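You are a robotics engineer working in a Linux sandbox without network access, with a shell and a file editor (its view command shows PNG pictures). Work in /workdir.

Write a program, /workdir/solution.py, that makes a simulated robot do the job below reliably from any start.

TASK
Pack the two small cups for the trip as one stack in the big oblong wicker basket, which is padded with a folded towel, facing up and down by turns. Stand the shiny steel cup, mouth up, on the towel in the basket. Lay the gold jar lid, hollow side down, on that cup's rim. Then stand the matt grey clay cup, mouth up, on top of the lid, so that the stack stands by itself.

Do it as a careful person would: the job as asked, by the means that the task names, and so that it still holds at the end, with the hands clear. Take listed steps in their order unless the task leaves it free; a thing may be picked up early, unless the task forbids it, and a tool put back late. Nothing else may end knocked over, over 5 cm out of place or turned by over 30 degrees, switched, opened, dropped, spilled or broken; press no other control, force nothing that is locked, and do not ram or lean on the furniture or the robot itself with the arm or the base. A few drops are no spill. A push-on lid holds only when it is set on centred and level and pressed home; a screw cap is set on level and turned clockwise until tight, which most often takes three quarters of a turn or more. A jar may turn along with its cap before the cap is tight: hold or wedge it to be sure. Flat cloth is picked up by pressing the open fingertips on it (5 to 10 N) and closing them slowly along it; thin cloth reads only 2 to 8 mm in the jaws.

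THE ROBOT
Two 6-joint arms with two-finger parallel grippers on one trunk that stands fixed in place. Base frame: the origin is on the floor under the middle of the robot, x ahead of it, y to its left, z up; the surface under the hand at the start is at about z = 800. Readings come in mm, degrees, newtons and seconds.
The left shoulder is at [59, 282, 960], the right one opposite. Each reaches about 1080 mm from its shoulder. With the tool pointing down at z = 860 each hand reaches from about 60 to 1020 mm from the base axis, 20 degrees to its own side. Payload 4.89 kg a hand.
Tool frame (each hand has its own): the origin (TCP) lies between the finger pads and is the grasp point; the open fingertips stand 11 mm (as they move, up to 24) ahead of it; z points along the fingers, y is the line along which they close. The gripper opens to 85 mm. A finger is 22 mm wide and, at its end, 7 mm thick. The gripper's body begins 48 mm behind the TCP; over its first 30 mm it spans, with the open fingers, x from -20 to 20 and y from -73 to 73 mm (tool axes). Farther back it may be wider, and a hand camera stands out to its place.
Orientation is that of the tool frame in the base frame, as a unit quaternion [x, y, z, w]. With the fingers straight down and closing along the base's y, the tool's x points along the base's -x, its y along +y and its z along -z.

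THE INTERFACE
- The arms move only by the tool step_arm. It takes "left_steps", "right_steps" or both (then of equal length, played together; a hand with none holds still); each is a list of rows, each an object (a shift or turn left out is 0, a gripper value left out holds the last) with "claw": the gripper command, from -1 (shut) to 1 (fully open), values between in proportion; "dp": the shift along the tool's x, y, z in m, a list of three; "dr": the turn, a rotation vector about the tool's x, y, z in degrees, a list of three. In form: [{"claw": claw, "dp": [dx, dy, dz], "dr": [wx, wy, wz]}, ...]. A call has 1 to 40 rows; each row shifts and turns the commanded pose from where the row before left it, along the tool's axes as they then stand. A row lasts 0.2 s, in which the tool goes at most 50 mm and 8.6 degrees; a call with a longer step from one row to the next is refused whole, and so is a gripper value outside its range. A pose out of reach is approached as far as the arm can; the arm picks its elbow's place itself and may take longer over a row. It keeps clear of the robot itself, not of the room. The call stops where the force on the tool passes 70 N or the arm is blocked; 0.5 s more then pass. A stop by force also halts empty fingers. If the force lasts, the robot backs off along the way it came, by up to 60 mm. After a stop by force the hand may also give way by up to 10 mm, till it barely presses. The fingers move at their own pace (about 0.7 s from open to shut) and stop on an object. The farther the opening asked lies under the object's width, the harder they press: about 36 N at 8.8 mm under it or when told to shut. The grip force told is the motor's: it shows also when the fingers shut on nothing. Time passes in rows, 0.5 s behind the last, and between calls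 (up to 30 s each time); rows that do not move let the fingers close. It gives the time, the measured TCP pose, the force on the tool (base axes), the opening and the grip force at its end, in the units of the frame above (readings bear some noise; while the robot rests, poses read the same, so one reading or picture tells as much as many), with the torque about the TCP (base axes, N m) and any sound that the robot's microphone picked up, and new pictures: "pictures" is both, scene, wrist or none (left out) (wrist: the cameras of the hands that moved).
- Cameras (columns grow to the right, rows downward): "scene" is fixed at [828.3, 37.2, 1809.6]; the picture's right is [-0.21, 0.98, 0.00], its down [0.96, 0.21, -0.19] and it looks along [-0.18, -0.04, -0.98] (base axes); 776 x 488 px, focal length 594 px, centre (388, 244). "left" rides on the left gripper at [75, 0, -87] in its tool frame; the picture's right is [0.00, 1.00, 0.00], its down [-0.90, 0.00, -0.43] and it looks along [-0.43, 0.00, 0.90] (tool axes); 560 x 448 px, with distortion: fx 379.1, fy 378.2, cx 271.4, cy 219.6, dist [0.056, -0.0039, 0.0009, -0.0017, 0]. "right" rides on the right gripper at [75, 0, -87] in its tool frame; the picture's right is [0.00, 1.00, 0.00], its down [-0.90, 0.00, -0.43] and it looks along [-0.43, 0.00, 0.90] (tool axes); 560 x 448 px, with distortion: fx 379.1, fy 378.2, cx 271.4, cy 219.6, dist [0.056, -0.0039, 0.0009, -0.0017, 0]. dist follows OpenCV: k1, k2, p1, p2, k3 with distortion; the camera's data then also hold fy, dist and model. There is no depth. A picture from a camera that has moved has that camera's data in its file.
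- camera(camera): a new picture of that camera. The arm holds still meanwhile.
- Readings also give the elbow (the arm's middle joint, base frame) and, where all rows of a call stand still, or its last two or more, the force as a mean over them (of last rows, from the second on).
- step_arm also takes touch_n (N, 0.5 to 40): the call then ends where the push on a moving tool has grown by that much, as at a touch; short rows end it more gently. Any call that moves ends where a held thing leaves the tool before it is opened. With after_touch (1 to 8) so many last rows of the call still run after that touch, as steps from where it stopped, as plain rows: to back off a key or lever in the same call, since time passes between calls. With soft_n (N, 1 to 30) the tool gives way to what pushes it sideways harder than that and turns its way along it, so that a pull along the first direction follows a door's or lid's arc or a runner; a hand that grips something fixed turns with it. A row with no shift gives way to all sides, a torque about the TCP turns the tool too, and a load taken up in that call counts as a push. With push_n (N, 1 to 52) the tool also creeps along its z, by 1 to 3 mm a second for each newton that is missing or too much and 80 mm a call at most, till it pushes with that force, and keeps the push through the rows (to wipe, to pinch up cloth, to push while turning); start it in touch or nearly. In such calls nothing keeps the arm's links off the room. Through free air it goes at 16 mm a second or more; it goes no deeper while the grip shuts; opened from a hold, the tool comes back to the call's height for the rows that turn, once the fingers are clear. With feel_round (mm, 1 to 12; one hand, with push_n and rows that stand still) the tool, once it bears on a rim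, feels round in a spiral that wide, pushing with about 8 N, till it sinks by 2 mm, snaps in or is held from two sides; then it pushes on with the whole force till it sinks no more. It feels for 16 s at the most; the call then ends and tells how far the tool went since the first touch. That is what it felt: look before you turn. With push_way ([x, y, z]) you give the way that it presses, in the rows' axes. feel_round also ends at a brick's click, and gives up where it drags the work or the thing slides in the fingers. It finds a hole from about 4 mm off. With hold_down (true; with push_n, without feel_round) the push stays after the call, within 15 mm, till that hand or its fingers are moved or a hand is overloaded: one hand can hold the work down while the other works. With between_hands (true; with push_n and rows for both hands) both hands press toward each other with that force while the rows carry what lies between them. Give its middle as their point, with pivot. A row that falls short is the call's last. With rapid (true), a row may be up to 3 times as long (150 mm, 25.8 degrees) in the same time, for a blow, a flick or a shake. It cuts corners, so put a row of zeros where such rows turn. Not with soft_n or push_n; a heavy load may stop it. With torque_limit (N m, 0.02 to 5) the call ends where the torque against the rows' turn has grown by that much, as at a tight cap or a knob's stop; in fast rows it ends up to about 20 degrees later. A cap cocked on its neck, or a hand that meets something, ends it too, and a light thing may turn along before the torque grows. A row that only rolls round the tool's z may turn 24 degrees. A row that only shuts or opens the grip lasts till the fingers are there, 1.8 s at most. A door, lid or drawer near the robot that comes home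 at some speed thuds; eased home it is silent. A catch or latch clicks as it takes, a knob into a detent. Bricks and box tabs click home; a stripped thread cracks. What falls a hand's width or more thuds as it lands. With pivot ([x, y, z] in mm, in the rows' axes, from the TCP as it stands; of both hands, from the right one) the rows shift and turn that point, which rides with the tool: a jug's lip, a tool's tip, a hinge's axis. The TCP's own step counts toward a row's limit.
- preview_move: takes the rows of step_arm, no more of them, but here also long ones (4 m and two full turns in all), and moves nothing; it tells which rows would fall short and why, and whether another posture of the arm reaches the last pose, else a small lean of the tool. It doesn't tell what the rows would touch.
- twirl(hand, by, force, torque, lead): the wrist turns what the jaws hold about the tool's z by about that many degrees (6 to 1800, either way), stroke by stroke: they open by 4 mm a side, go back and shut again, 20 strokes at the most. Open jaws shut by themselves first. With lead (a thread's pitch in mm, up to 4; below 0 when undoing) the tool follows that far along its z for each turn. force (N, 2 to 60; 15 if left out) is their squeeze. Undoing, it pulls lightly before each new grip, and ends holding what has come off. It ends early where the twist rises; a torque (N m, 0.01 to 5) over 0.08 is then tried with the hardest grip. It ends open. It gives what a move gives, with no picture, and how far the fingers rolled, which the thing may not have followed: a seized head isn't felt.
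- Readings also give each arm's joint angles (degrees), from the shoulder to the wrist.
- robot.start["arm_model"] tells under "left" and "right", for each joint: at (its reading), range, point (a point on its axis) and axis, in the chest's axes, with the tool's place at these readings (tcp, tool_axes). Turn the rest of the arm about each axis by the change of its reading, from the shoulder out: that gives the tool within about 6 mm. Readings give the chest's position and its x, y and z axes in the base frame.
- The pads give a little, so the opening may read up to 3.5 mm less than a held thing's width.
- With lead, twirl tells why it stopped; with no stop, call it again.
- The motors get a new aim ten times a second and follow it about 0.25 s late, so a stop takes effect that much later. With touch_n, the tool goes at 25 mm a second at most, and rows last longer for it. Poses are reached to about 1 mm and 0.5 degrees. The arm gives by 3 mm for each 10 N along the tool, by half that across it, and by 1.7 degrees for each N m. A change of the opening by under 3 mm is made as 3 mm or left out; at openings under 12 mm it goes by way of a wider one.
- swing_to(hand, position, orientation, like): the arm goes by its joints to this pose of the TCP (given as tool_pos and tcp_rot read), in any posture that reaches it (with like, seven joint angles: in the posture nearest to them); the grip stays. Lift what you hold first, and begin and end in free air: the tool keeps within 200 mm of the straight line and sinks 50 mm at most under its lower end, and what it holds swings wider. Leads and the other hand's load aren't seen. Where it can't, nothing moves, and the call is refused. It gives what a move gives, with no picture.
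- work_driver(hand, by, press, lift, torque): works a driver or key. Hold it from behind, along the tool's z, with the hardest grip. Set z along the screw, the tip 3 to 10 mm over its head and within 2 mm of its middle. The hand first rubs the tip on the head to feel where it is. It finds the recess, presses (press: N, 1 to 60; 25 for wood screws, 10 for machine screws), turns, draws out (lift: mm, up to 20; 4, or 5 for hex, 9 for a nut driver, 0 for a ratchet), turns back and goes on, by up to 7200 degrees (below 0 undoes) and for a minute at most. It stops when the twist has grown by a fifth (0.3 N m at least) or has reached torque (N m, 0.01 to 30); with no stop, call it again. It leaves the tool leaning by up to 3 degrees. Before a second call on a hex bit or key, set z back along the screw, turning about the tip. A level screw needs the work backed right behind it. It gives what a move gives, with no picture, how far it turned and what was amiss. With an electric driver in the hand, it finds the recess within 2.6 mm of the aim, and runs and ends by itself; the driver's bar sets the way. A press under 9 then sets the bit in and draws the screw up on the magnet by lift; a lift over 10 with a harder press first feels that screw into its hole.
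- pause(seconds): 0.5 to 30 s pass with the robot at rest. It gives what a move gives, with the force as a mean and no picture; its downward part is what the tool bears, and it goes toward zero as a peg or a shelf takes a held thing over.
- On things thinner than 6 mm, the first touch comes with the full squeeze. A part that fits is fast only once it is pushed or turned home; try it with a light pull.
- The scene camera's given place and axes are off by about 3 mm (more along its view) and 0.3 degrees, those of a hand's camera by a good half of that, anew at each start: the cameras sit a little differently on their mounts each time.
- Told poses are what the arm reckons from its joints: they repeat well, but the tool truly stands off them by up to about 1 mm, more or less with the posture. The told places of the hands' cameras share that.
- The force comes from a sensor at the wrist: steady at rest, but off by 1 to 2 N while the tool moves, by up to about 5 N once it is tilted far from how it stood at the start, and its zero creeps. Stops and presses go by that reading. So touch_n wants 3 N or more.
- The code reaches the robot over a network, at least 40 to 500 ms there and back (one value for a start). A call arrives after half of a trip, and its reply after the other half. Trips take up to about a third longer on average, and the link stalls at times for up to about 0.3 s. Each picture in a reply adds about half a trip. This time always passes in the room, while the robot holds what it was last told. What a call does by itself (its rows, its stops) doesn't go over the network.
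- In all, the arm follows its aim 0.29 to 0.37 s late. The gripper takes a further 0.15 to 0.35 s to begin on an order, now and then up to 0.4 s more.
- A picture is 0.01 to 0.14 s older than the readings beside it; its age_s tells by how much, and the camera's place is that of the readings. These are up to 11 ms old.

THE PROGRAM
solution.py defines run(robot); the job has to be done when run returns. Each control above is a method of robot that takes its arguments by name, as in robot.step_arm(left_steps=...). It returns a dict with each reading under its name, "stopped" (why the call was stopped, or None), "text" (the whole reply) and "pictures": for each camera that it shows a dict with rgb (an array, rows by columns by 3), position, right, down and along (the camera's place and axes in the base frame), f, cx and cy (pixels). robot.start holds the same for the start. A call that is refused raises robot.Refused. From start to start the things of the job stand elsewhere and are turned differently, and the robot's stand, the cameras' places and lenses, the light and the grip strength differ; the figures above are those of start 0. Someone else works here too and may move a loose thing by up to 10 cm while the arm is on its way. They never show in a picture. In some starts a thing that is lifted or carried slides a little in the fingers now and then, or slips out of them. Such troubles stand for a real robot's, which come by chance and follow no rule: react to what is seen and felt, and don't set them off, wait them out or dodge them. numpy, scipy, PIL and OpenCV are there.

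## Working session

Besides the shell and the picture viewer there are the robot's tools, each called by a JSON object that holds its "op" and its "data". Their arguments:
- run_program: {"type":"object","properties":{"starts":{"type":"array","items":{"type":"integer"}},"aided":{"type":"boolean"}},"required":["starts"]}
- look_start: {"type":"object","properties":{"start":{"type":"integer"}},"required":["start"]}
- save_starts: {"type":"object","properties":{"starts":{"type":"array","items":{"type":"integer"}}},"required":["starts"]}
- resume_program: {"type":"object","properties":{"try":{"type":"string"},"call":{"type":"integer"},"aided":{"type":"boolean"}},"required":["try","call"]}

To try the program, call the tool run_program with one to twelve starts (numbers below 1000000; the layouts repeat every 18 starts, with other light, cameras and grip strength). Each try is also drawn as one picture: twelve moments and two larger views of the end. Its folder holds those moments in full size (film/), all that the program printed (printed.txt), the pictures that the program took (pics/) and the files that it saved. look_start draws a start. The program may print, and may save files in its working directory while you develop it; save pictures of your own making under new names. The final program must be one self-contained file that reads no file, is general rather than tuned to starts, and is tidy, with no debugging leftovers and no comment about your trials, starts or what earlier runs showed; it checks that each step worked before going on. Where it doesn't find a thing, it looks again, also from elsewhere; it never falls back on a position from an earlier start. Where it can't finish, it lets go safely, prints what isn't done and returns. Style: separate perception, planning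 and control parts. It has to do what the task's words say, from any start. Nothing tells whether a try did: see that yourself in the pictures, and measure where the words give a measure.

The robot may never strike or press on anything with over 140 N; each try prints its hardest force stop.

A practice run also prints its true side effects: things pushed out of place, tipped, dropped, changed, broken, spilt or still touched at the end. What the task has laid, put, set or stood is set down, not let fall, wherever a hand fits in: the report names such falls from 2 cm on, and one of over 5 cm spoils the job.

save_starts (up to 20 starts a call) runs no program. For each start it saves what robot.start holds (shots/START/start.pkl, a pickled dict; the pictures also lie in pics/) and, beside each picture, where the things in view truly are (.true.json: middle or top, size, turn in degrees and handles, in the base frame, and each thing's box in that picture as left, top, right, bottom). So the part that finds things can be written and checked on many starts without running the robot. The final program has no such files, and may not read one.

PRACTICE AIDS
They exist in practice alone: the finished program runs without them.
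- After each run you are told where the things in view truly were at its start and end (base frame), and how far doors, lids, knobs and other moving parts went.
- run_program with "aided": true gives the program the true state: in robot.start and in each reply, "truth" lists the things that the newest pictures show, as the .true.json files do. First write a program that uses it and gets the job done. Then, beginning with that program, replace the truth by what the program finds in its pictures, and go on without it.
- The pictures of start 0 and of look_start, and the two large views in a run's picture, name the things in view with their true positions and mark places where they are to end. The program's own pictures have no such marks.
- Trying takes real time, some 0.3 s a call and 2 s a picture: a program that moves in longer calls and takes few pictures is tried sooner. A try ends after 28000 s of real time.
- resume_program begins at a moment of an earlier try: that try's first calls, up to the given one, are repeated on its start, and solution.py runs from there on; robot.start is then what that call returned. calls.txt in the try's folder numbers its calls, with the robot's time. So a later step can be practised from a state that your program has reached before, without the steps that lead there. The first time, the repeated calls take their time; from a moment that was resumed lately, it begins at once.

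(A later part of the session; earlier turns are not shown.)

```bash
cd /workdir && cat dev/p1_x_fit.py dev/p1_y_find.py dev/p1_z_ground.py
```

```text
def climb(rate, limit, stride):
    """The offsets within +-limit that rate(offsets, slack) scores best, sought from coarse to fine."""
    random = np.random.default_rng(0)
    limit = np.asarray(limit, float) + 1e-6
    offsets = random.uniform(-1, 1, (1200, len(limit))) * limit
    for slack in (2.0, 1.4, 1.0, 0.7, 0.5, 0.3, 0.2, 0.2):
        scores = rate(offsets, slack) * (1 - 0.03 * ((offsets / limit) ** 2).sum(1))
        best = offsets[np.argsort(-scores)[:20]]
        steps = np.minimum(limit / 2, slack * np.asarray(stride)) * random.normal(size=(300, len(limit)))
        offsets = np.clip(best[random.integers(20, size=300)] + steps, -limit, limit)
    return np.median(best[:10], axis=0)


class Eye:
    """A hand's camera. The open finger pads in its pictures tell where it truly sits."""

    PAD_EDGES = np.array([[(-11, 42.75, -23), (-11, 42.75, 5)], [(11, 49.25, -24), (11, 49.25, 5)],
                          [(-6, 42.7, 11), (6, 42.7, 11)], [(11, 44.5, -26.4), (11, 48.5, -26.4)]])

    def __init__(self, start, hand):
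        camera = View(start["pictures"][hand])
        back = Rotation.from_quat(start[f"{hand}_tcp_rot"]).inv()
        self.mount = back.apply(camera.position - start[f"{hand}_tool_pos"])
        self.mount_turn = back * Rotation.from_matrix(camera.axes.T)
        self.error = np.zeros(3)

    def view(self, picture, opening, tool_point=None):
        view = View(picture)
        view.tool_turn = Rotation.from_matrix(view.axes.T) * self.mount_turn.inv()
        view.tool_point = view.position - view.tool_turn.apply(self.mount) if tool_point is None else tool_point
        view.position = view.tool_point + view.tool_turn.apply(self.mount + self.error)
        for outline in finger_outlines(opening):
            view.hide(view.tool_point + view.tool_turn.apply(outline))
        return view

    def calibrate(self, views):
        lines = np.vstack([self.PAD_EDGES, self.PAD_EDGES * [1, -1, 1]])
        points = np.vstack([np.linspace(a, b, 10) for a, b in lines])
        tangents = np.repeat(unit(lines[:, 1] - lines[:, 0]), 10, axis=0)

        def rate(offsets, slack):
            return sum(view.edge_match(view.tool_point + (points - offsets[:, None]) @ view.tool_turn.as_matrix().T,
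                                       view.tool_turn.apply(tangents), slack / 2)[0].mean(1) for view in views)

        error = climb(rate, (8, 8, 10), (0.8, 0.5, 0.8))
        if rate(error[None], 0.2)[0] > 0.9 * len(views):
            self.error = self.error + error
            for view in views:
                view.position = view.position + view.tool_turn.apply(error)


def circles(tops, axes, radii, count):
    """Points and tangents on circles of these radii, for many poses at once."""
    a, b = (v[:, None] for v in across(axes))
    turn = np.linspace(0, 2 * np.pi, count, endpoint=False)[:, None]
    spokes, tangents = np.cos(turn) * a + np.sin(turn) * b, np.cos(turn) * b - np.sin(turn) * a
    return (np.concatenate([tops[:, None] + radius * spokes for radius in radii], 1),
            np.concatenate([tangents] * len(radii), 1))


def outline_scores(kind, tops, axes, views, slack, count=36):
    """How well the pictures show the edges of a thing at each of many poses."""
    total, weight = np.zeros(len(tops)), np.zeros(len(tops))
    points, tangents = circles(tops, axes, kind.edges, count)
    for view in views:
        match, seen = view.edge_match(points, tangents, slack)
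        total += (match * seen).mean(1)
        weight += seen.mean(1)
    return total / np.maximum(weight, 0.7)


def fit(guess, views, shift, lean=0.0, frame=None):
    """The pose near a guess that fits the pictures best.

    `shift` (mm, along the frame's axes) and `lean` (degrees) tell how far off the guess may be.
    """
    frame = np.eye(3) if frame is None else frame
    sideways = np.array(across(guess.axis))

    def poses(offsets):
        return guess.top + offsets[:, :3] @ frame, unit(guess.axis + np.radians(offsets[:, 3:]) @ sideways)

    best = climb(lambda offsets, slack: outline_scores(guess.kind, *poses(offsets), views, slack),
                 np.r_[np.broadcast_to(shift, 3), lean, lean], (0.5, 0.5, 1.2, 1.5, 1.5))
    top, axis = poses(best[None])
    return Thing(guess.kind, top[0], axis[0], float(outline_scores(guess.kind, top, axis, views, 0.2, 120)[0]))


def grid(centre, half, step, z):
    """A level grid of points, rows along x and columns along y."""
    x, y = (np.arange(c - h, c + h + 1, step, dtype=float) for c, h in zip(centre, np.broadcast_to(half, 2)))
    return np.stack([*np.meshgrid(x, y, indexing="ij"), np.full((len(x), len(y)), float(z))], -1)


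def colour_share(kind, tops, axes, view):
    """The share of the top that has the kind's colour: gold, or the dull grey inside a cup."""
    colours, seen = view.sample(circles(tops, axes, (0.4 * kind.radius, 0.7 * kind.radius), 6)[0])
    light, red, yellow = np.moveaxis(colours, -1, 0)
    if kind is LID:
        right = (yellow > 16) & (yellow > 1.6 * np.abs(red))
    else:
        right = (np.hypot(red, yellow) < 12) & (light < 65)
    return (right & seen).sum(1) / np.maximum(seen.sum(1), 7)


def in_sight(thing, view):
    """The share of a thing's rim that a picture shows."""
    return float(view.sample(circles(thing.top[None], thing.axis[None], [thing.kind.radius], 36)[0])[1].mean())


def rim_look(thing, view):
    """A cup rim's lightness over the inside, its colourfulness, and from 0 to 1 how thick it is."""
    colours, seen = view.sample(circles(thing.top[None], thing.axis[None], (27.5, 30.7, 32.7), 60)[0].reshape(3, -1, 3))
    if seen.all(0).sum() < 10:
        return 0.0, 0.0, 0.0
    inside, between, rim = colours[:, seen.all(0)]
    step = float(np.median(rim[:, 0] - inside[:, 0]))
    return step, float(np.median(np.hypot(rim[:, 1], rim[:, 2]))), float(np.median(between[:, 0] - inside[:, 0]) / max(step, 1))


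def is_sure(thing, view):
    """Whether edges and colours in a picture bear out the thing."""
    kind = thing.kind
    share = colour_share(kind, thing.top[None], thing.axis[None], view)[0]
    if kind is LID:
        return thing.score > 0.75 and share > 0.3
    step, colourful, thick = rim_look(thing, view)
    right_rim = step > 8 and colourful < 20 and (thick > 0.7 if kind is CLAY else thick < 0.5)
    return thing.score > 1.15 and share > 0.6 and right_rim


def track(guess, view, shift, lean=0.0, frame=None):
    """A known thing near where it is expected, or None if the picture does not show it there."""
    thing = fit(guess, [view], shift, lean, frame)
    sight = in_sight(thing, view)
    DEBUG.append((thing, sight))
    return thing if sight > 0.3 and thing.score > 0.62 * min(1.0, sight / 0.7) else None


def is_other_cup(thing, view):
    if thing.kind is LID or is_sure(thing, view):
        return False
    return is_sure(fit(replace(thing, kind=CLAY if thing.kind is STEEL else STEEL), [view], 6), view)


def peaks(tops, scores, count, spacing=20.0):
    """Indices of the best scores that lie well apart."""
    found, scores = [], scores.copy()
    while len(found) < count and len(scores) and scores.max() > 0:
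        found.append(int(scores.argmax()))
        scores[np.linalg.norm(tops - tops[found[-1]], axis=1) < spacing] = 0
    return found


def in_parts(function, *arrays, size=4000):
    parts = [function(*(a[i:i + size] for a in arrays)) for i in range(0, len(arrays[0]), size)]
    return np.concatenate(parts) if parts else np.zeros(0)


def find_upright(kind, views, feet):
    """A thing of this kind that stands at one of the places, or None."""
    tops = feet.reshape(-1, 3) + kind.height * UP
    axes = np.tile(UP, (len(tops), 1))
    found = []
    for view in views:
        likely = tops[in_parts(lambda t, a: colour_share(kind, t, a, view), tops, axes) >= 0.3]
        rough = in_parts(lambda t, a: outline_scores(kind, t, a, [view], 1.6, 24), likely, axes[:len(likely)])
        for i in peaks(likely, rough * (rough > 0.4), 3):
            thing = fit(Thing(kind, likely[i], UP), [view], (5, 5, 4))
            DEBUG.append((thing, view))
            if is_sure(thing, view):
                found.append(thing)
    return best_borne_out(found)


def best_borne_out(found):
    """The sighting that most others agree with, or None."""
    return max(found, default=None, key=lambda thing: 0.1 * thing.score + sum(
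        other.score for other in found if apart(other.top, thing.top) < 10))


def find_lying(kind, views, feet):
    return None


def find_lid_on(cup, view):
    """The lid on a cup's rim, or sunk or tipped into its mouth, or None."""
    guesses = [Thing(LID, cup.top + 12 * UP, UP)]
    for heading in range(0, 360, 60):
        axis = unit(UP + 0.5 * level_way(heading))
        guesses += [Thing(LID, cup.top + 5 * UP + 7 * axis, axis), standing(LID, cup.top + 10 * level_way(heading))]
    lid = max((fit(guess, [view], 5, 16 if guess.tipped else 8) for guess in guesses), key=lambda lid: lid.score)
    return lid if is_sure(lid, view) else None


def is_blue(colours):
    return (colours[..., 2] < -14) & (colours[..., 1] < -0.6 * colours[..., 2])


def shows_towel(view, basket):
    """Whether the towel still lies where it was seen."""
    places = grid(basket.towel[:2], 170, 4, basket.towel[2])
    colours, seen = view.sample(places)
    out = np.abs(basket.local(places + at_height(basket.centre[:2] - basket.towel[:2], 0))).max(-1) - TOWEL_HALF
    inner, outer = (is_blue(colours)[seen & part].sum() / max((seen & part).sum(), 50) for part in (out < -10, out > 20))
    DEBUG.append((inner, outer))
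    return inner > 0.25 and outer < 0.03


def find_basket(views):
    """The basket, from its blue towel and the outline of its rim, or None."""
    places = grid(*TABLE_AREA, 3, TABLE_Z + TOWEL_RISE)
    blue, looks = np.zeros(places.shape[:2]), np.zeros(places.shape[:2])
    for view in views:
        colours, seen = view.sample(places)
        blue += seen & is_blue(colours)
        looks += seen
    cloth = cv2.morphologyEx(((blue > 0) & (blue >= 0.4 * looks)).astype(np.uint8), cv2.MORPH_CLOSE, np.ones((7, 7)))
    patches = cv2.findContours(cv2.morphologyEx(cloth, cv2.MORPH_OPEN, np.ones((5, 5))),
                               cv2.RETR_EXTERNAL, cv2.CHAIN_APPROX_SIMPLE)[0]
    best, best_score = None, 0.35
    for patch in patches:
        middle, size, angle = cv2.minAreaRect(places[patch[:, 0, 1], patch[:, 0, 0], :2].astype(np.float32))
        if not 110 < min(size) <= max(size) < 220:
            continue
        towel = at_height(middle, TABLE_Z + TOWEL_RISE)
        for yaw in (angle, angle + 90):
            def rate(offsets, slack):
                return rim_scores(towel[:2] + offsets[:, :2], yaw + offsets[:, 2], views, 2 * slack + 0.5)
            offset = climb(rate, (30, 30, 10), (2, 2, 0.8))
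            score = rate(offset[None], 0.5)[0]
            DEBUG.append((np.round(size), round(yaw + offset[2]), np.round(offset), round(score, 2)))
            if score > best_score:
                best, best_score = Basket(towel[:2] + offset[:2], yaw + offset[2], towel), score
    return best


def rim_scores(centres, yaws, views, slack):
    """How well the pictures show the basket's rim at each of many poses."""
    run = np.linspace(-0.8, 0.8, 14)[:, None]
    sides = [(np.array(middle), np.array(way)) for middle, way in
             (((1, 0), (0, 1)), ((-1, 0), (0, 1)), ((0, 1), (1, 0)), ((0, -1), (1, 0)))]
    outline = np.vstack([(middle + run * way) * (BASKET_HALF - inset) for middle, way in sides for inset in (1, 13)])
    ways = np.repeat([way for _, way in sides], 2 * len(run), axis=0)
    axes = np.stack([level_way(yaws).T, level_way(yaws + 90).T], 1)
    points = np.c_[centres, np.full(len(centres), TABLE_Z + BASKET_HEIGHT - 6)][:, None] + outline @ axes
    matches, seen = np.array([view.edge_match(points, ways @ axes, slack) for view in views]).swapaxes(0, 1)
    return (matches * seen).sum((0, 2)) / np.maximum(seen.sum((0, 2)), len(outline) / 2)


class Ground:
    """Where the table is free: there, pictures from different places show the same at its height."""

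    STEP = 2

    def __init__(self, views):
        self.places = grid(*TABLE_AREA, self.STEP, TABLE_Z)
        layers = []
        for view in views:
            colours, seen = view.sample(self.places)
            colours = np.dstack([40 * np.log(colours[..., 0] + 15), colours[..., 1:]])
            detail = cv2.GaussianBlur(colours, (0, 0), 1.3) - cv2.GaussianBlur(colours, (0, 0), 3.5)
            layers.append((detail, cv2.erode(seen.astype(np.uint8), np.ones((9, 9))) > 0))
        mismatch = np.full(self.places.shape[:2], np.inf, np.float32)
        for (a, seen_a), (b, seen_b) in combinations(layers, 2):
            both = seen_a & seen_b
            differ = cv2.GaussianBlur(np.linalg.norm(a - b, axis=-1) * both, (0, 0), 3)
            mismatch[both] = np.minimum(mismatch, differ / cv2.GaussianBlur(both * np.float32(1), (0, 0), 3).clip(0.1))[both]
        self.mismatch = mismatch
        self.room = self.STEP * cv2.distanceTransform((mismatch < 0.85).astype(np.uint8), cv2.DIST_L2, 5)

    def free_radius(self, points):
        cells = np.round((np.asarray(points)[..., :2] - self.places[0, 0, :2]) / self.STEP).astype(int)
        return self.room[tuple(np.moveaxis(np.clip(cells, 0, np.array(self.room.shape) - 1), -1, 0))]
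```

```bash
cd /workdir && cat dev/p2_plan.py dev/p3_ctrl.py
```

```text
# ======================================================================== planning

RIM_CLEAR_Z = TABLE_Z + BASKET_HEIGHT + 22  # a load's lowest point on ways over the basket
TABLE_CLEAR_Z = TABLE_Z + 80                # and on ways over the table
EMPTY_Z = 990.0                             # the TCP's least height on an empty hand's ways
HOVER = 70.0                                # how far from a thing the hand begins its approach

# The lid is a little narrower than the steel cup's mouth and sinks in when centred.
# Laid this far to one side, it rests level on the rim.
LID_OFFSET = 9.4


def tool_turn(heading, pitch):
    """Fingers down, closing across the heading and leaning along it by the pitch."""
    return Rotation.from_euler("yz", [180 - pitch, heading], degrees=True)


def grip_point(thing, heading, pitch):
    """The TCP's place for a grip on a thing."""
    kind, lean = thing.kind, np.radians(pitch)
    lead = tip_lead(2 * kind.radius)
    if thing.lying or abs(pitch) > 45:
        return thing.top - 20 * thing.axis
    if thing.tipped:
        return thing.middle + (lead - 2) * UP
    if kind is LID:     # its edge has to meet the middle of the leaning fingertips
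        tips = thing.top - (kind.overlap - 0.1 * pitch) * UP
        return tips + lead * (np.cos(lean) * UP - np.sin(lean) * level_way(heading))
    return thing.top + (lead / np.cos(lean) - kind.overlap) * UP


class Reach:
    """Which poses an arm can take, and where its parts then are."""

    def __init__(self, start, hand):
        self.side = hand
        model = start["arm_model"][hand]
        joints, axes = np.array(model["point"]), np.array(model["axis"])
        normal = axes[1]

        def in_plane(v):
            return np.linalg.norm(v - (v @ normal) * normal)

        self.base = np.array(start["chest position"]) + joints[0] @ np.array(start["chest axes"])
        self.offset = float((joints[5] - joints[0]) @ normal)
        self.span = in_plane(joints[3] - joints[1]) + in_plane(joints[4] - joints[3])
        self.wrist = abs(float((joints[6] - joints[5]) @ axes[5]))
        self.tool = abs(float((np.array(model["tcp"]) - joints[5]) @ axes[6]))

    def heading(self, point):
        """The heading of the arm's plane when its last joint is over the point."""
        d = np.asarray(point)[:2] - self.base[:2]
        return float(np.degrees(np.arctan2(d[1], d[0])
                                - np.arcsin(np.clip(self.offset / np.linalg.norm(d), -1, 1))))

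    def wrist_points(self, point, turn):
        along = turn.apply(UP)
        last = point - self.tool * along
        normal = level_way(self.heading(last) + 90)
        middle = last - self.wrist * unit(np.cross(along, normal))
        return np.array([last, middle, middle - self.offset * normal])

    def spare(self, point, turn):
        """By how much the arm could still stretch in this pose."""
        return self.span - float(np.linalg.norm(self.wrist_points(point, turn)[2] - self.base))

    def within(self, point, turn, spare=15.0):
        """The point, drawn level toward the shoulder as far as needed to be reached."""
        point = np.array(point, float)
        for _ in range(12):
            lack = spare - self.spare(point, turn)
            if lack <= 0:
                break
            point -= (lack + 0.5) * level_way(self.heading(point))
        return point


def hand_spheres(opening):
    """The hand's outline as spheres (x, y, z, radius) in the tool frame."""
    half, lead = opening / 2, tip_lead(opening)
    spheres = [(x, s * (half + 4), z, 5) for s in (-1, 1) for x in (-6, 6)
               for z in (lead - 5, lead - 18, lead - 30)]
    spheres += [(0, s * (half + 12), z, 19) for s in (-1, 1) for z in (lead - 48, lead - 66, lead - 84)]
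    spheres += [(0, 0, z, 42) for z in (-90, -120, -160, -200)]
    spheres += [(75, 0, -98, 22), (-42, 0, -95, 25)]
    return np.array(spheres, float)


class Room:
    """What the hand has to keep clear of."""

    def __init__(self, basket, ground, things):
        self.ground = ground
        self.tree = cKDTree(np.vstack([basket.walls()] + [thing.rings() for thing in things]))

    def check(self, reach, point, turn):
        """The hand's gap to what is known, and how deep it dips where unknown things may stand."""
        spheres = hand_spheres(OPEN)
        centres = np.vstack([point + turn.apply(spheres[:, :3]), reach.wrist_points(point, turn)])
        radii = np.r_[spheres[:, 3], 60, 60, 60]
        gaps = self.tree.query(centres)[0] - radii
        heights = centres[:, 2] - radii - TABLE_Z
        over_things = self.ground.free_radius(centres) < np.minimum(radii, 25) / 2
        dip = (np.clip(1 - heights / np.where(radii > 19, 120, 60), 0, 1) * over_things).sum()
        return float(min(gaps.min(), heights[radii > 19].min() - 10)), float(dip)


class Scene:
    """What is known of the basket, the table and the three things."""

    def __init__(self, basket, ground):
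        self.basket, self.ground = basket, ground
        self.loose = {}
        self.stack = []
        self.lid_offset = LID_OFFSET

    def room(self, thing):
        others = [*self.loose.values(), *self.stack]
        return Room(self.basket, self.ground, [other for other in others if apart(other.top, thing.top) > 30])

    def feet(self, centre, half):
        """The places in an area where a thing may have come to rest."""
        places = grid(centre[:2], half, 3, TABLE_Z)
        places[..., 2] = self.basket.floor(places)
        on_stack = [grid(layer.top[:2], 24, 3, layer.top[2]) for layer in self.stack[1:]]
        return np.vstack([part.reshape(-1, 3) for part in [places] + on_stack])

    def next_layer(self, heading=0.0):
        """Where the next thing belongs, for a hand with this heading."""
        kind = LAYERS[len(self.stack)]
        if kind is STEEL:
            return standing(kind, self.basket.towel)
        if kind is LID:     # along the jaws, where its place in the hand is surest
            return standing(kind, self.stack[0].top + self.lid_offset * level_way(heading + 90))
        cup, lid = self.stack   # the clay cup's weight belongs on the lid's well borne side
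        offset = apart(lid.top, cup.top)
        lean = max(0.0, 6 - offset / 2) if offset > 4 else 0.0
        return standing(kind, lid.top + lean * level_way(bearing(lid.top - cup.top)))

    def spots(self, thing, count=6):
        """Free places on the table to put a thing down, the best first."""
        places = self.ground.places[::5, ::5].reshape(-1, 3)
        free = self.ground.free_radius(places)
        for other in self.loose.values():
            free = np.minimum(free, np.linalg.norm((places - other.middle)[:, :2], axis=1) - 50)
        merit = np.minimum(free, 75) - 0.05 * np.linalg.norm(places - thing.top, axis=1) + 100
        usable = (free > thing.kind.radius + 4) & (self.basket.outside(places) > 60)
        return [standing(thing.kind, places[i]) for i in peaks(places, merit * usable, count, 40)]

    def clear_height(self, start, end):
        """How high a load's lowest point has to be on a way."""
        way = np.linspace(start, end, 20)
        return RIM_CLEAR_Z if self.basket.outside(way).min() < 70 else TABLE_CLEAR_Z


@dataclass
class Stance:
    """A pose of the hand at a thing, and how poor a choice it is."""
    point: np.ndarray
    heading: float
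    pitch: float
    cost: float = 0.0

    @property
    def turn(self):
        return tool_turn(self.heading, self.pitch)

    def backed(self, distance):
        return self.point - distance * self.turn.apply(UP)


@dataclass
class Carry:
    """One hand's way to take a thing and put it down as the target."""
    side: str
    take: Stance
    put: Stance
    target: Thing
    stacks: bool = False

    @property
    def cost(self):
        return self.take.cost + self.put.cost


def cheapest(choices):
    return min(filter(None, choices), key=lambda choice: choice.cost, default=None)


def rated(reach, room, stance, rise):
    """The stance with its cost, or None if the hand cannot get to it."""
    turn, swing = stance.turn, abs(wrapped(stance.heading - reach.heading(stance.point)))
    poses = [stance.point + 12 * UP, stance.backed(rise / 2), stance.backed(rise)]
    spare = min(reach.spare(point, turn) for point in poses)
    if spare < 8 or swing > 160:
        return None
    gaps, dips = zip(*(room.check(reach, point, turn) for point in [stance.point] + poses[1:]))
    if min(gaps) < 3:
        return None
    return replace(stance, cost=abs(stance.pitch) + 0.08 * swing + 1.5 * max(0, 22 - min(gaps))
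                   + 0.6 * max(0, 30 - spare) + 2 * dips[0])


def plan_stance(reach, room, thing, pitch, avoid=()):
    """The best stance for gripping or setting down a thing at this pitch, or None."""
    if thing.lying:     # the camera has to face the mouth
        headings = [bearing(-thing.axis)]
    elif thing.tipped:  # the jaws have to close along the line that it tipped about
        headings = [bearing(thing.axis), bearing(-thing.axis)]
    else:
        widest = 90 if pitch > -45 else 150
        headings = [heading for heading in reach.heading(thing.top) + np.arange(-widest, widest + 1, 10)
                    if all(abs(wrapped(2 * (heading - other))) > 50 for other in avoid)]
    rise = max(HOVER, RIM_CLEAR_Z - thing.foot[2]) if thing.foot[2] > TABLE_Z + 20 and not thing.lying else HOVER
    return cheapest(rated(reach, room, Stance(grip_point(thing, heading, pitch), heading, pitch), rise)
                    for heading in headings)


def plan_carry(reach, scene, thing, target, max_pitch, avoid=()):
    """The best way for one hand to bring a thing to the target, or None.

    An upright thing keeps the hand's pitch; a lying cup is turned upright about the jaws' line.
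    """
    rooms, best = (scene.room(thing), scene.room(target)), None
    for pitch in range(0, max_pitch + 1, 5):
        if best and not thing.lying and 2 * pitch > best.cost:
            break
        take = plan_stance(reach, rooms[0], thing, pitch, avoid)
        put = take and plan_stance(reach, rooms[1], target, pitch - thing.tilt * thing.lying)
        if put and thing.lying:
            put.cost += abs(put.pitch)
        best = cheapest([best, put and Carry(reach.side, take, put, target)])
    return best


def plan_step(reaches, scene, thing, avoid):
    """Carry a thing onto the stack if one hand can; else to a free spot from where one can."""
    def to(target, start=thing, max_pitch=20, avoid=avoid):
        return cheapest(plan_carry(reach, scene, start, target, max_pitch, avoid) for reach in reaches)

    layer = scene.next_layer()
    direct = not (thing.lying or thing.tipped) and to(layer)
    if direct:
        return replace(direct, stacks=True)
    for spot in scene.spots(thing):
        relay = to(spot, max_pitch=10 if thing.tipped else 30 if thing.kind is LID else 45)
        if relay and to(layer, spot, avoid=()):
            return relay
    return None


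def plan_look(reach, point, swing=0.0, pitch=-10.0):
    """A pose from which the hand's camera has the point well in sight."""
    turn = tool_turn(reach.heading(point) + swing, pitch)
    place = point - turn.apply([-105.0, 0.0, 190.0])
    return reach.within(at_height(place, max(place[2], EMPTY_Z + 10)), turn), turn


def placing_turn(held):
    """The small turn that sets a held thing upright."""
    if held.tilt < 3 or held.tipped:
        return Rotation.identity()
    return Rotation.from_rotvec(held.tilt * unit(np.cross(held.axis, UP)), degrees=True)


# ======================================================================== control

class Hand:
    """One arm, moved to poses in the base frame."""

    def __init__(self, robot, side):
        self.robot, self.side = robot, side
        self.outward = 1 if side == "left" else -1
        self.reach, self.eye = Reach(robot.start, side), Eye(robot.start, side)
        self.reading = robot.start
        self.point, self.turn = self.measured()     # the commanded pose, from which rows count
        self.asked = OPEN
        self.load = None                            # the held thing, in the tool frame

    def measured(self):
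        return (np.array(self.reading[f"{self.side}_tool_pos"], float),
                Rotation.from_quat(self.reading[f"{self.side}_tcp_rot"]))

    @property
    def opening(self):
        return float(self.reading[f"{self.side}_gripper_width"])

    @property
    def holds(self):
        return self.load is not None and self.opening > self.asked + 1.5

    @property
    def held(self):
        return self.load.moved(self.turn, self.point)

    @property
    def tips_z(self):
        """The height of the fingertips' lowest corner."""
        corners = [(x, y * (self.opening / 2 + 4), tip_lead(self.opening)) for x in (-8, 8) for y in (-1, 1)]
        return float(self.point[2] + self.turn.apply(corners)[:, 2].min())

    def play(self, rows, **options):
        try:
            self.reading = self.robot.step_arm(**{f"{self.side}_steps": rows}, **options)
        except self.robot.Refused as refusal:
            return f"refused: {refusal}"
        return self.reading["stopped"]

    def swing(self, point, turn):
        """How far the hand is turned from its arm's plane."""
        return wrapped(bearing(turn.apply([0.0, 1.0, 0.0])) - 90 - self.reach.heading(point))

    def rows_to(self, point, turn, pace):
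        """Rows along a straight line, turning the way round that the wrist allows."""
        way = point - self.point
        yaw = (self.swing(point, turn) + self.reach.heading(point)
               - self.swing(self.point, self.turn) - self.reach.heading(self.point))
        lean = ((Rotation.from_euler("z", yaw, degrees=True) * self.turn).inv() * turn).as_rotvec(degrees=True)
        count = int(np.ceil(max(1, np.linalg.norm(way) / pace, np.hypot(yaw, np.linalg.norm(lean)) / min(6, pace / 5))))
        turns = [Rotation.from_euler("z", share * yaw, degrees=True) * self.turn
                 * Rotation.from_rotvec(share * lean, degrees=True) for share in np.linspace(0, 1, count + 1)]
        return [{"dp": (a.inv().apply(way) / count / 1000).tolist(), "dr": (a.inv() * b).as_rotvec(degrees=True).tolist()}
                for a, b in zip(turns, turns[1:])]

    def move(self, point, turn=None, pace=40.0, touch=None):
        """Go to a pose, `pace` mm a row. Gives why it stopped early, or None."""
        turn = self.turn if turn is None else turn
        rows, stopped = self.rows_to(point, turn, pace), None
        for i in range(0, len(rows), 40):
            stopped = stopped or self.play(rows[i:i + 40], **({"touch_n": touch} if touch else {}))
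        reached, turned = self.measured()
        off = max(np.linalg.norm(reached - point), 2 * np.degrees((turned.inv() * turn).magnitude()))
        self.point, self.turn = (reached, turned) if stopped or off > 2.5 else (np.array(point, float), turn)
        if self.load and not self.holds:
            raise Setback(f"the {self.load.kind.name} slipped from the {self.side} hand")
        return stopped or ("fell short" if off > 10 else None)

    def go(self, point, turn=None, pace=40.0, touch=None):
        stopped = self.move(point, turn, pace, touch)
        if stopped:
            raise Setback(f"the {self.side} hand did not get there: {stopped}")

    def rise(self, height, pace=25.0):
        if self.point[2] < height - 1:
            self.go(self.reach.within(at_height(self.point, height), self.turn), pace=pace)

    def travel(self, point, turn, height=EMPTY_Z):
        """Rise to a height and cross over to above the point."""
        self.rise(height)
        self.go(self.reach.within(at_height(point, max(height, point[2])), turn), turn, 25 if self.load else 45)

    def park(self):
        place = np.array([480.0, 400.0 * self.outward, 1130.0])
        if np.linalg.norm(self.point - place) > 20:
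            self.travel(place, tool_turn(0, 0))

    def set_opening(self, opening):
        self.asked = opening
        self.play([{"claw": 2 * opening / OPEN - 1}])
        self.play([{}])

    def grip(self, thing):
        width = 2 * thing.kind.radius
        self.set_opening(width - 8)
        self.carry(thing)
        if not self.holds or self.opening > width + 4:
            self.release()
            raise Setback(f"the grip on the {thing.kind.name} failed")

    def carry(self, thing):
        back = self.turn.inv()
        self.load = thing.moved(back, -back.apply(self.point))

    def release(self):
        self.load = None
        self.set_opening(OPEN)

    def look(self):
        return self.eye.view(self.robot.camera(camera=self.side)["pictures"][self.side], self.opening, self.point)

    def look_at(self, point, swing=0.0, pitch=-10.0):
        self.travel(*plan_look(self.reach, point, swing, pitch))
        return self.look()

    def look_at_load(self):
        """See how the held thing sits now. Gives the picture with that thing blanked out."""
        view, frame = self.look(), self.turn.as_matrix().T
        seen = track(self.held, view, (5, 2, 18), 8, frame) or track(self.held, view, (12, 3, 20), 25, frame)
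        if seen:
            self.carry(seen)
        view.hide(self.held.rings())
        return view
```

```bash
cd /workdir && cat dev/p4_job.py dev/spy.py dev/h0.py dev/lab.py dev/mk.sh
```

```text
class Job:
    """Builds the stack step by step, and after a setback goes on from a fresh look."""

    ROUNDS = 30
    SURVEY = ((600, 330), (860, 330), (860, 90), (600, 90))
    SIDE_LOOKS = ((70, 15), (0, 15), (-70, 15), (0, -50))

    def __init__(self, robot):
        self.robot = robot
        self.hands = {side: Hand(robot, side) for side in HANDS}
        self.scene = None
        self.last_seen = {}
        self.avoid = []         # headings at which the fingers met something
        self.doubt = False      # whether the stack has to be looked at again

    def run(self):
        """Gives None when the stack stands, else what is not done."""
        trouble = None
        for _ in range(self.ROUNDS):
            try:
                if self.advance():
                    return None
            except Setback as setback:
                trouble = setback
                print(f"Setback: {setback}")
            except Stuck as stuck:
                trouble = stuck
                break
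        self.let_go()
        left = LAYERS[len(self.scene.stack) if self.scene else 0:] or LAYERS
        return f"{trouble}; not in place: {', '.join(kind.name for kind in left)}"

    def advance(self):
        """Do the next step. Gives whether the job is done."""
        for hand in self.hands.values():
            self.free(hand)
        if self.scene is None:
            self.survey()
        if self.doubt:
            self.check_stack()
        scene = self.scene
        if len(scene.stack) == len(LAYERS):
            for hand in self.hands.values():
                hand.park()
            return True
        kind = LAYERS[len(scene.stack)]
        thing = scene.loose.pop(kind, None) or self.seek(kind)
        self.last_seen[kind] = thing.middle
        plan = plan_step([hand.reach for hand in self.hands.values()], scene, thing, self.avoid)
        DEBUG.append(('PLAN', thing, plan))
        if plan is None and not self.avoid:
            raise Stuck(f"no hand can get at the {kind.name}")
        if plan is None:
            self.avoid = []
            raise Setback(f"the {kind.name} is hard to get at")
        hand = self.use(plan.side)
        self.pick(hand, thing, plan.take)
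        if plan.stacks:
            self.stack_up(hand, plan.put)
        else:
            self.put_down(hand, plan.target, plan.put)
        return False

    def use(self, side):
        for other in self.hands.values():
            if other.side != side:
                other.park()
        return self.hands[side]

    def nearest(self, point):
        """The hand that has most reach to spare at a point."""
        return self.use(min(self.hands.values(), key=lambda hand: apart(hand.reach.base, point)).side)

    # ---- looking

    def look_over_table(self):
        views = []
        for side in reversed(HANDS):
            hand, own = self.use(side), []
            for x, y in self.SURVEY:
                hand.travel(np.array([x, y * hand.outward, 1130.0]), tool_turn(0, -10))
                own.append(hand.look())
            hand.eye.calibrate(own)
            views += own
        return views

    def survey(self):
        views = self.look_over_table()
        basket = find_basket(views) or find_basket(views + [View(self.robot.camera(camera="scene")["pictures"]["scene"])])
        if basket is None:
            raise Setback("the basket is not in sight")
        self.scene = Scene(basket, Ground(views))
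        for kind in LAYERS:
            thing = find_upright(kind, views, self.scene.feet(*TABLE_AREA))
            if thing:
                self.scene.loose[kind] = thing

    def seek(self, kind):
        """Look for a thing where it was last, then from all sides, then all over the table."""
        scene, views = self.scene, []
        if kind in self.last_seen:
            point = at_height(self.last_seen[kind], TABLE_Z + 40)
            hand, feet = self.nearest(point), scene.feet(point, 200)
            views = [hand.look_at(point)]
            thing = kind is LID and apart(point, scene.stack[0].top) < 150 and find_lid_on(scene.stack[0], views[0])
            thing = thing or find_upright(kind, views, feet)
            if thing:
                return thing
            views += [hand.look_at(point, *angles) for angles in self.SIDE_LOOKS]
            thing = find_upright(kind, views, feet) or find_lying(kind, views, feet)
            if thing:
                return thing
        views, feet = self.look_over_table(), scene.feet(*TABLE_AREA)
        thing = find_upright(kind, views, feet) or find_lying(kind, views, feet)
        if thing is None:
            raise Stuck(f"the {kind.name} is not to be found")
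        return thing

    def check_stack(self):
        """Keep the layers that still stand as they should."""
        stack, basket = self.scene.stack, self.scene.basket
        point = stack[-1].top if stack else basket.towel
        view = self.nearest(point).look_at(point)
        while stack:
            seen = track(replace(stack[-1], axis=UP), view, (12, 12, 3), 8)
            if seen and seen.tilt < 7:
                stack[-1] = seen
                break
            fallen = stack.pop()
            self.last_seen[fallen.kind] = fallen.middle
        if not stack and not shows_towel(view, basket):
            self.survey()
        self.doubt = False

    # ---- handling

    def pick(self, hand, thing, stance):
        """Close in on a thing, looking again at each stage, and grip it."""
        name, point, along = thing.kind.name, stance.point, stance.turn.apply(UP)
        hand.travel(stance.backed(HOVER), stance.turn)
        hand.go(stance.backed(HOVER), pace=20)
        for distance, shift in ((HOVER, 10), (40.0, 5), (0.0, 4)):
            goal = point - distance * along
            if distance < HOVER and hand.move(goal, pace=5, touch=4) and np.linalg.norm(hand.point - goal) > 3:
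                self.avoid.append(stance.heading)
                hand.move(point - HOVER * along, pace=15)
                raise Setback(f"the fingers met something on their way to the {name}")
            view = hand.look()
            seen = track(thing, view, (shift, shift, 3), 8 if thing.tilt else 0)
            if seen is None or (distance == HOVER and not thing.lying and is_other_cup(seen, view)):
                hand.move(point - HOVER * along, pace=15)
                raise Setback(f"the {name} is no longer where it was seen")
            point, thing = point + seen.middle - thing.middle, seen
        if np.linalg.norm(point - hand.point) > 1.5:
            hand.move(point, pace=3, touch=4)
        hand.grip(thing)
        self.avoid = []

    def bring(self, hand, stance):
        """Lift the load straight up and carry it to above a stance."""
        held = hand.held
        clear = RIM_CLEAR_Z + 30 if held.lying else self.scene.clear_height(hand.point, stance.point)
        hand.go(hand.point + 12 * UP, pace=6)
        hand.travel(stance.point, stance.turn, clear + hand.point[2] - min(hand.held.lowest, hand.tips_z))

    def lower(self, hand, aim, tolerance):
        """Lower the load until it is felt to stand as aim(view) asks, let go and back off."""
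        name, touched, blocked = hand.load.kind.name, False, 0
        for _ in range(9):
            view = hand.look_at_load()
            held, fix = hand.held, placing_turn(hand.held)
            target = aim(view if not touched else None)
            gap = min(held.lowest, hand.tips_z) - target.foot[2]
            miss = apart(held.middle, target.middle)
            if touched and abs(gap) < 4 and miss < 2 * tolerance:
                hand.release()
                hand.go(hand.point - HOVER * hand.turn.apply(UP), pace=15)
                return
            blocked += touched and gap >= 4
            if gap < -8 or blocked > 2:
                break
            over = at_height(target.middle, held.middle[2] - gap) + fix.apply(hand.point - held.middle)
            if gap > 35 or fix.magnitude() > 0 and not touched and held.tilt > 5:
                touched = bool(hand.move(hand.reach.within(over + 25 * UP, fix * hand.turn, 3), fix * hand.turn, 10, 4))
                continue
            if miss > tolerance / 3:
                if gap < 8:
                    hand.go(hand.point + (8 - gap) * UP, pace=4)
                hand.go(at_height(over, hand.point[2]), pace=4)
            touched = bool(hand.move(at_height(hand.point, over[2] - 10), pace=1.5, touch=3))
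        raise Setback(f"the {name} did not come to stand where it should")

    def put_down(self, hand, target, stance):
        """Put the load on the table."""
        self.bring(hand, stance)
        self.last_seen[target.kind] = target.middle
        self.lower(hand, lambda view: target, 5.0)
        seen = track(target, hand.look(), (10, 10, 3))
        if seen:
            self.scene.loose[target.kind] = seen

    def stack_up(self, hand, stance):
        """Put the load on the towel or on the stack, and see that it stays."""
        scene, kind = self.scene, hand.load.kind

        def aim(view):
            if kind is LID and (hand.held.tipped or hand.tips_z < hand.held.lowest + 0.5):
                raise Setback("the lid has shifted too far in the fingers")
            if view and scene.stack and hand.held.lowest > scene.stack[-1].top[2] + 15:
                base = track(scene.stack[-1], view, (6, 6, 2))
                if base is None:
                    raise Setback(f"the {scene.stack[-1].kind.name} is no longer in its place")
                scene.stack[-1] = replace(scene.stack[-1], top=at_height(base.top, scene.stack[-1].top[2]))
            elif view and kind is STEEL and hand.held.lowest > RIM_CLEAR_Z - 30 and not shows_towel(view, scene.basket):
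                raise Setback("the towel is no longer in its place")
            return scene.next_layer(stance.heading)

        self.doubt = True
        self.bring(hand, stance)
        self.lower(hand, aim, 0.8 if kind is LID else 2.0)
        target, view = scene.next_layer(stance.heading), hand.look()
        self.last_seen[kind] = target.middle
        seen = find_lid_on(scene.stack[0], view) if kind is LID else track(target, view, (8, 8, 4), 8)
        DEBUG.append(('PUT', target, seen, scene.stack[-1:]))
        if seen and seen.tipped:
            scene.loose[kind] = seen
            scene.lid_offset = min(scene.lid_offset + 1.5, 13.0)
            raise Setback("the lid tipped into the cup's mouth")
        if seen is None or seen.tilt > 7:
            raise Setback(f"the {kind.name} did not stay as it was put")
        scene.stack.append(seen)
        self.doubt = kind is CLAY

    def free(self, hand):
        """After a setback, put aside what the hand still holds, and open it."""
        if hand.holds:
            held = hand.held
            self.last_seen[held.kind] = held.middle
            pitch = np.degrees(np.arcsin(np.clip(-(placing_turn(held) * hand.turn).apply([1.0, 0, 0])[2], -1, 1)))
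            for spot in self.scene.spots(held):
                stance = plan_stance(hand.reach, self.scene.room(spot), spot, pitch)
                if stance:
                    return self.put_down(hand, spot, stance)
            raise Stuck(f"there is no place to put the {held.kind.name} down")
        if hand.load:
            self.last_seen[hand.load.kind] = hand.held.middle
            hand.release()
            self.robot.pause(seconds=2)

    def let_go(self):
        """Set down what is held right where it is, and clear the hands away."""
        for hand in self.hands.values():
            with suppress(Setback):
                if hand.holds:
                    hand.move(hand.point - (hand.held.lowest - TABLE_Z + 10) * UP, pace=3, touch=4)
            hand.release()
            with suppress(Setback):
                hand.park()


def run(robot):
    undone = Job(robot).run()
    print(f"Not done: {undone}" if undone else "The stack stands in the basket.")
import pickle, sys
DEBUG = []
NAME = {STEEL: 'dosing cup', LID: 'lid', CLAY: 'unfired clay cup'}
LOG = open('log.txt', 'w')
def log(*a): LOG.write(' '.join(map(str, a)) + '\n'); LOG.flush()
class Spy:
    def __init__(s, robot):
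        s.r = robot; s.start = robot.start; s.truth = {t['name']: t for t in robot.start.get('truth', [])}; s.n = 0; s.last = robot.start; s.tag = None; s.Refused = robot.Refused; s.hook = None; s.hands = {}
    def __getattr__(s, name): return getattr(s.r, name)
    def step_arm(s, **k):
        if s.hook: s.hook(k)
        s.last = rep = s.r.step_arm(**k); h = 'left' if 'left_steps' in k else 'right'
        log('  ', rep['clock'], h[0], len(k[h + '_steps']), rep[h + '_tool_pos'], rep[h + '_gripper_width'], rep[h + '_grip_force'], rep[h + '_force'], (rep['stopped'] or '')[:60], 'HEARD' if 'heard' in rep['text'] else '')
        return rep
    def camera(s, camera):
        rep = s.r.camera(camera=camera); s.n += 1; tr = rep.get('truth', [])
        for t in tr: s.truth[t['name']] = t
        f = sys._getframe(1); names = []
        while f and len(names) < 1:
            if f.f_code.co_name not in ('look', '<listcomp>', '<genexpr>', 'look_at'): names.append(f.f_code.co_name.strip('_').replace('_', '-'))
            f = f.f_back
        tag = s.tag or names[0]
        pickle.dump({'pic': rep['pictures'][camera], 'truth': dict(s.truth), 'seen': [t['name'] for t in tr], 'cam': camera, 'read': {k: v for k, v in s.last.items() if k.startswith(camera)}}, open(f'{s.n:03d}_{camera}_{tag}.pkl', 'wb'))
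        log('   LOOK', s.n, tag, [(t['name'][:6], t['centre'], t['tilt']) for t in tr if t['name'] in NAME.values()])
        return rep
class Dbg(list):
    def append(s, x):
        def f(o):
            if isinstance(o, Thing): return f'<{o.kind.name[:5]} {np.round(o.top, 1)} t{o.tilt:.0f}@{bearing(o.axis):.0f} s{o.score:.2f}>'
            if isinstance(o, Carry): return f'{o.side} take h{o.take.heading:.0f} p{o.take.pitch:.0f} c{o.take.cost:.0f} put h{o.put.heading:.0f} p{o.put.pitch:.0f} c{o.put.cost:.0f} {f(o.target)} {o.stacks}'
            if isinstance(o, (list, tuple)): return ' '.join(f(i) for i in o)
            if isinstance(o, View): return ''
            return f'{o:.2f}' if isinstance(o, float) else str(o)
        if not isinstance(x[-1], View): log('     D', f(x))
DEBUG = Dbg(); _print = print
def print(*a): _print(*a); log('!!!!', *a)
_run = run
def prepare(spy, job): pass
def run(robot):
    spy = Spy(robot); job = Job(spy); undone = None
    try: prepare(spy, job); undone = job.run(); print(undone or 'done')
    except Exception as e:
        import traceback; log(traceback.format_exc()); print('CRASH', repr(e), traceback.extract_tb(e.__traceback__)[-1].lineno)
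    log('EYE', [h.eye.error for h in job.hands.values()])
    for h in job.hands.values(): np.save(f'eye_{h.side}.npy', h.eye.error)
    spy.tag = 'end'; spy.camera('scene')
import pickle, glob, sys, time, os
from PIL import Image, ImageDraw
for part in sorted(glob.glob('/workdir/dev/p[0-2]_*.py')): exec(compile(open(part).read(), part, 'exec'))
DEBUG = []
np.set_printoptions(linewidth=200, suppress=True)
NAME = {STEEL: 'dosing cup', LID: 'lid', CLAY: 'unfired clay cup'}
EYES = {}
def eye(f, c, cal=True):
    run = os.path.dirname(f); key = (run, c)
    if key not in EYES:
        n = int(run.split('_start')[-1]); e = EYES[key] = Eye(pickle.load(open('/workdir/shots/0/start.pkl', 'rb')), c)
        cache = f'{run}/eye_{c}.npy'
        if os.path.exists(cache): e.error = np.load(cache)
        elif cal:
            fs = sorted(glob.glob(f'{run}/*{c}_survey.pkl'))[:4]
            if fs: e.calibrate([load(g) for g in fs]); np.save(cache, e.error)
    return EYES[key]
def load(f, cal=True):
    d = pickle.load(open(f, 'rb')); c = d['cam']
    if c != 'scene':
        d['opening'] = d['read'][c + '_gripper_width']; v = eye(f, c, cal).view(d['pic'], d['opening'])
    else: v = View(d['pic'])
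    v.rgb = d['pic']['rgb']; v.d = d; v.f = f
    return v
def true(v, k):
    t = v.d['truth'].get(NAME[k])
    if t is None or NAME[k] not in v.d['seen']: return None
    return Thing(k, np.array(t['centre']) + k.height / 2 * UP, UP, t['tilt'])
def tile(ims, out, cols, labels=None):
    H = max(i.shape[0] for i in ims); W = max(i.shape[1] for i in ims)
    o = Image.new('RGB', (W * min(cols, len(ims)), H * ((len(ims) + cols - 1) // cols)))
    for n, i in enumerate(ims):
        im = Image.fromarray(np.ascontiguousarray(i).astype(np.uint8))
        if labels: ImageDraw.Draw(im).text((2, 2), labels[n], fill=(255, 255, 0))
        o.paste(im, (n % cols * W, n // cols * H))
    o.save(out)
def short(f): return f.split('/')[-2].split('_start')[-1] + '/' + f.split('/')[-1][:-4]
#!/bin/bash
cd /workdir; cat dev/p[0-4]_*.py dev/spy.py dev/h0.py "$@" > solution.py; python3 -m py_compile solution.py
```

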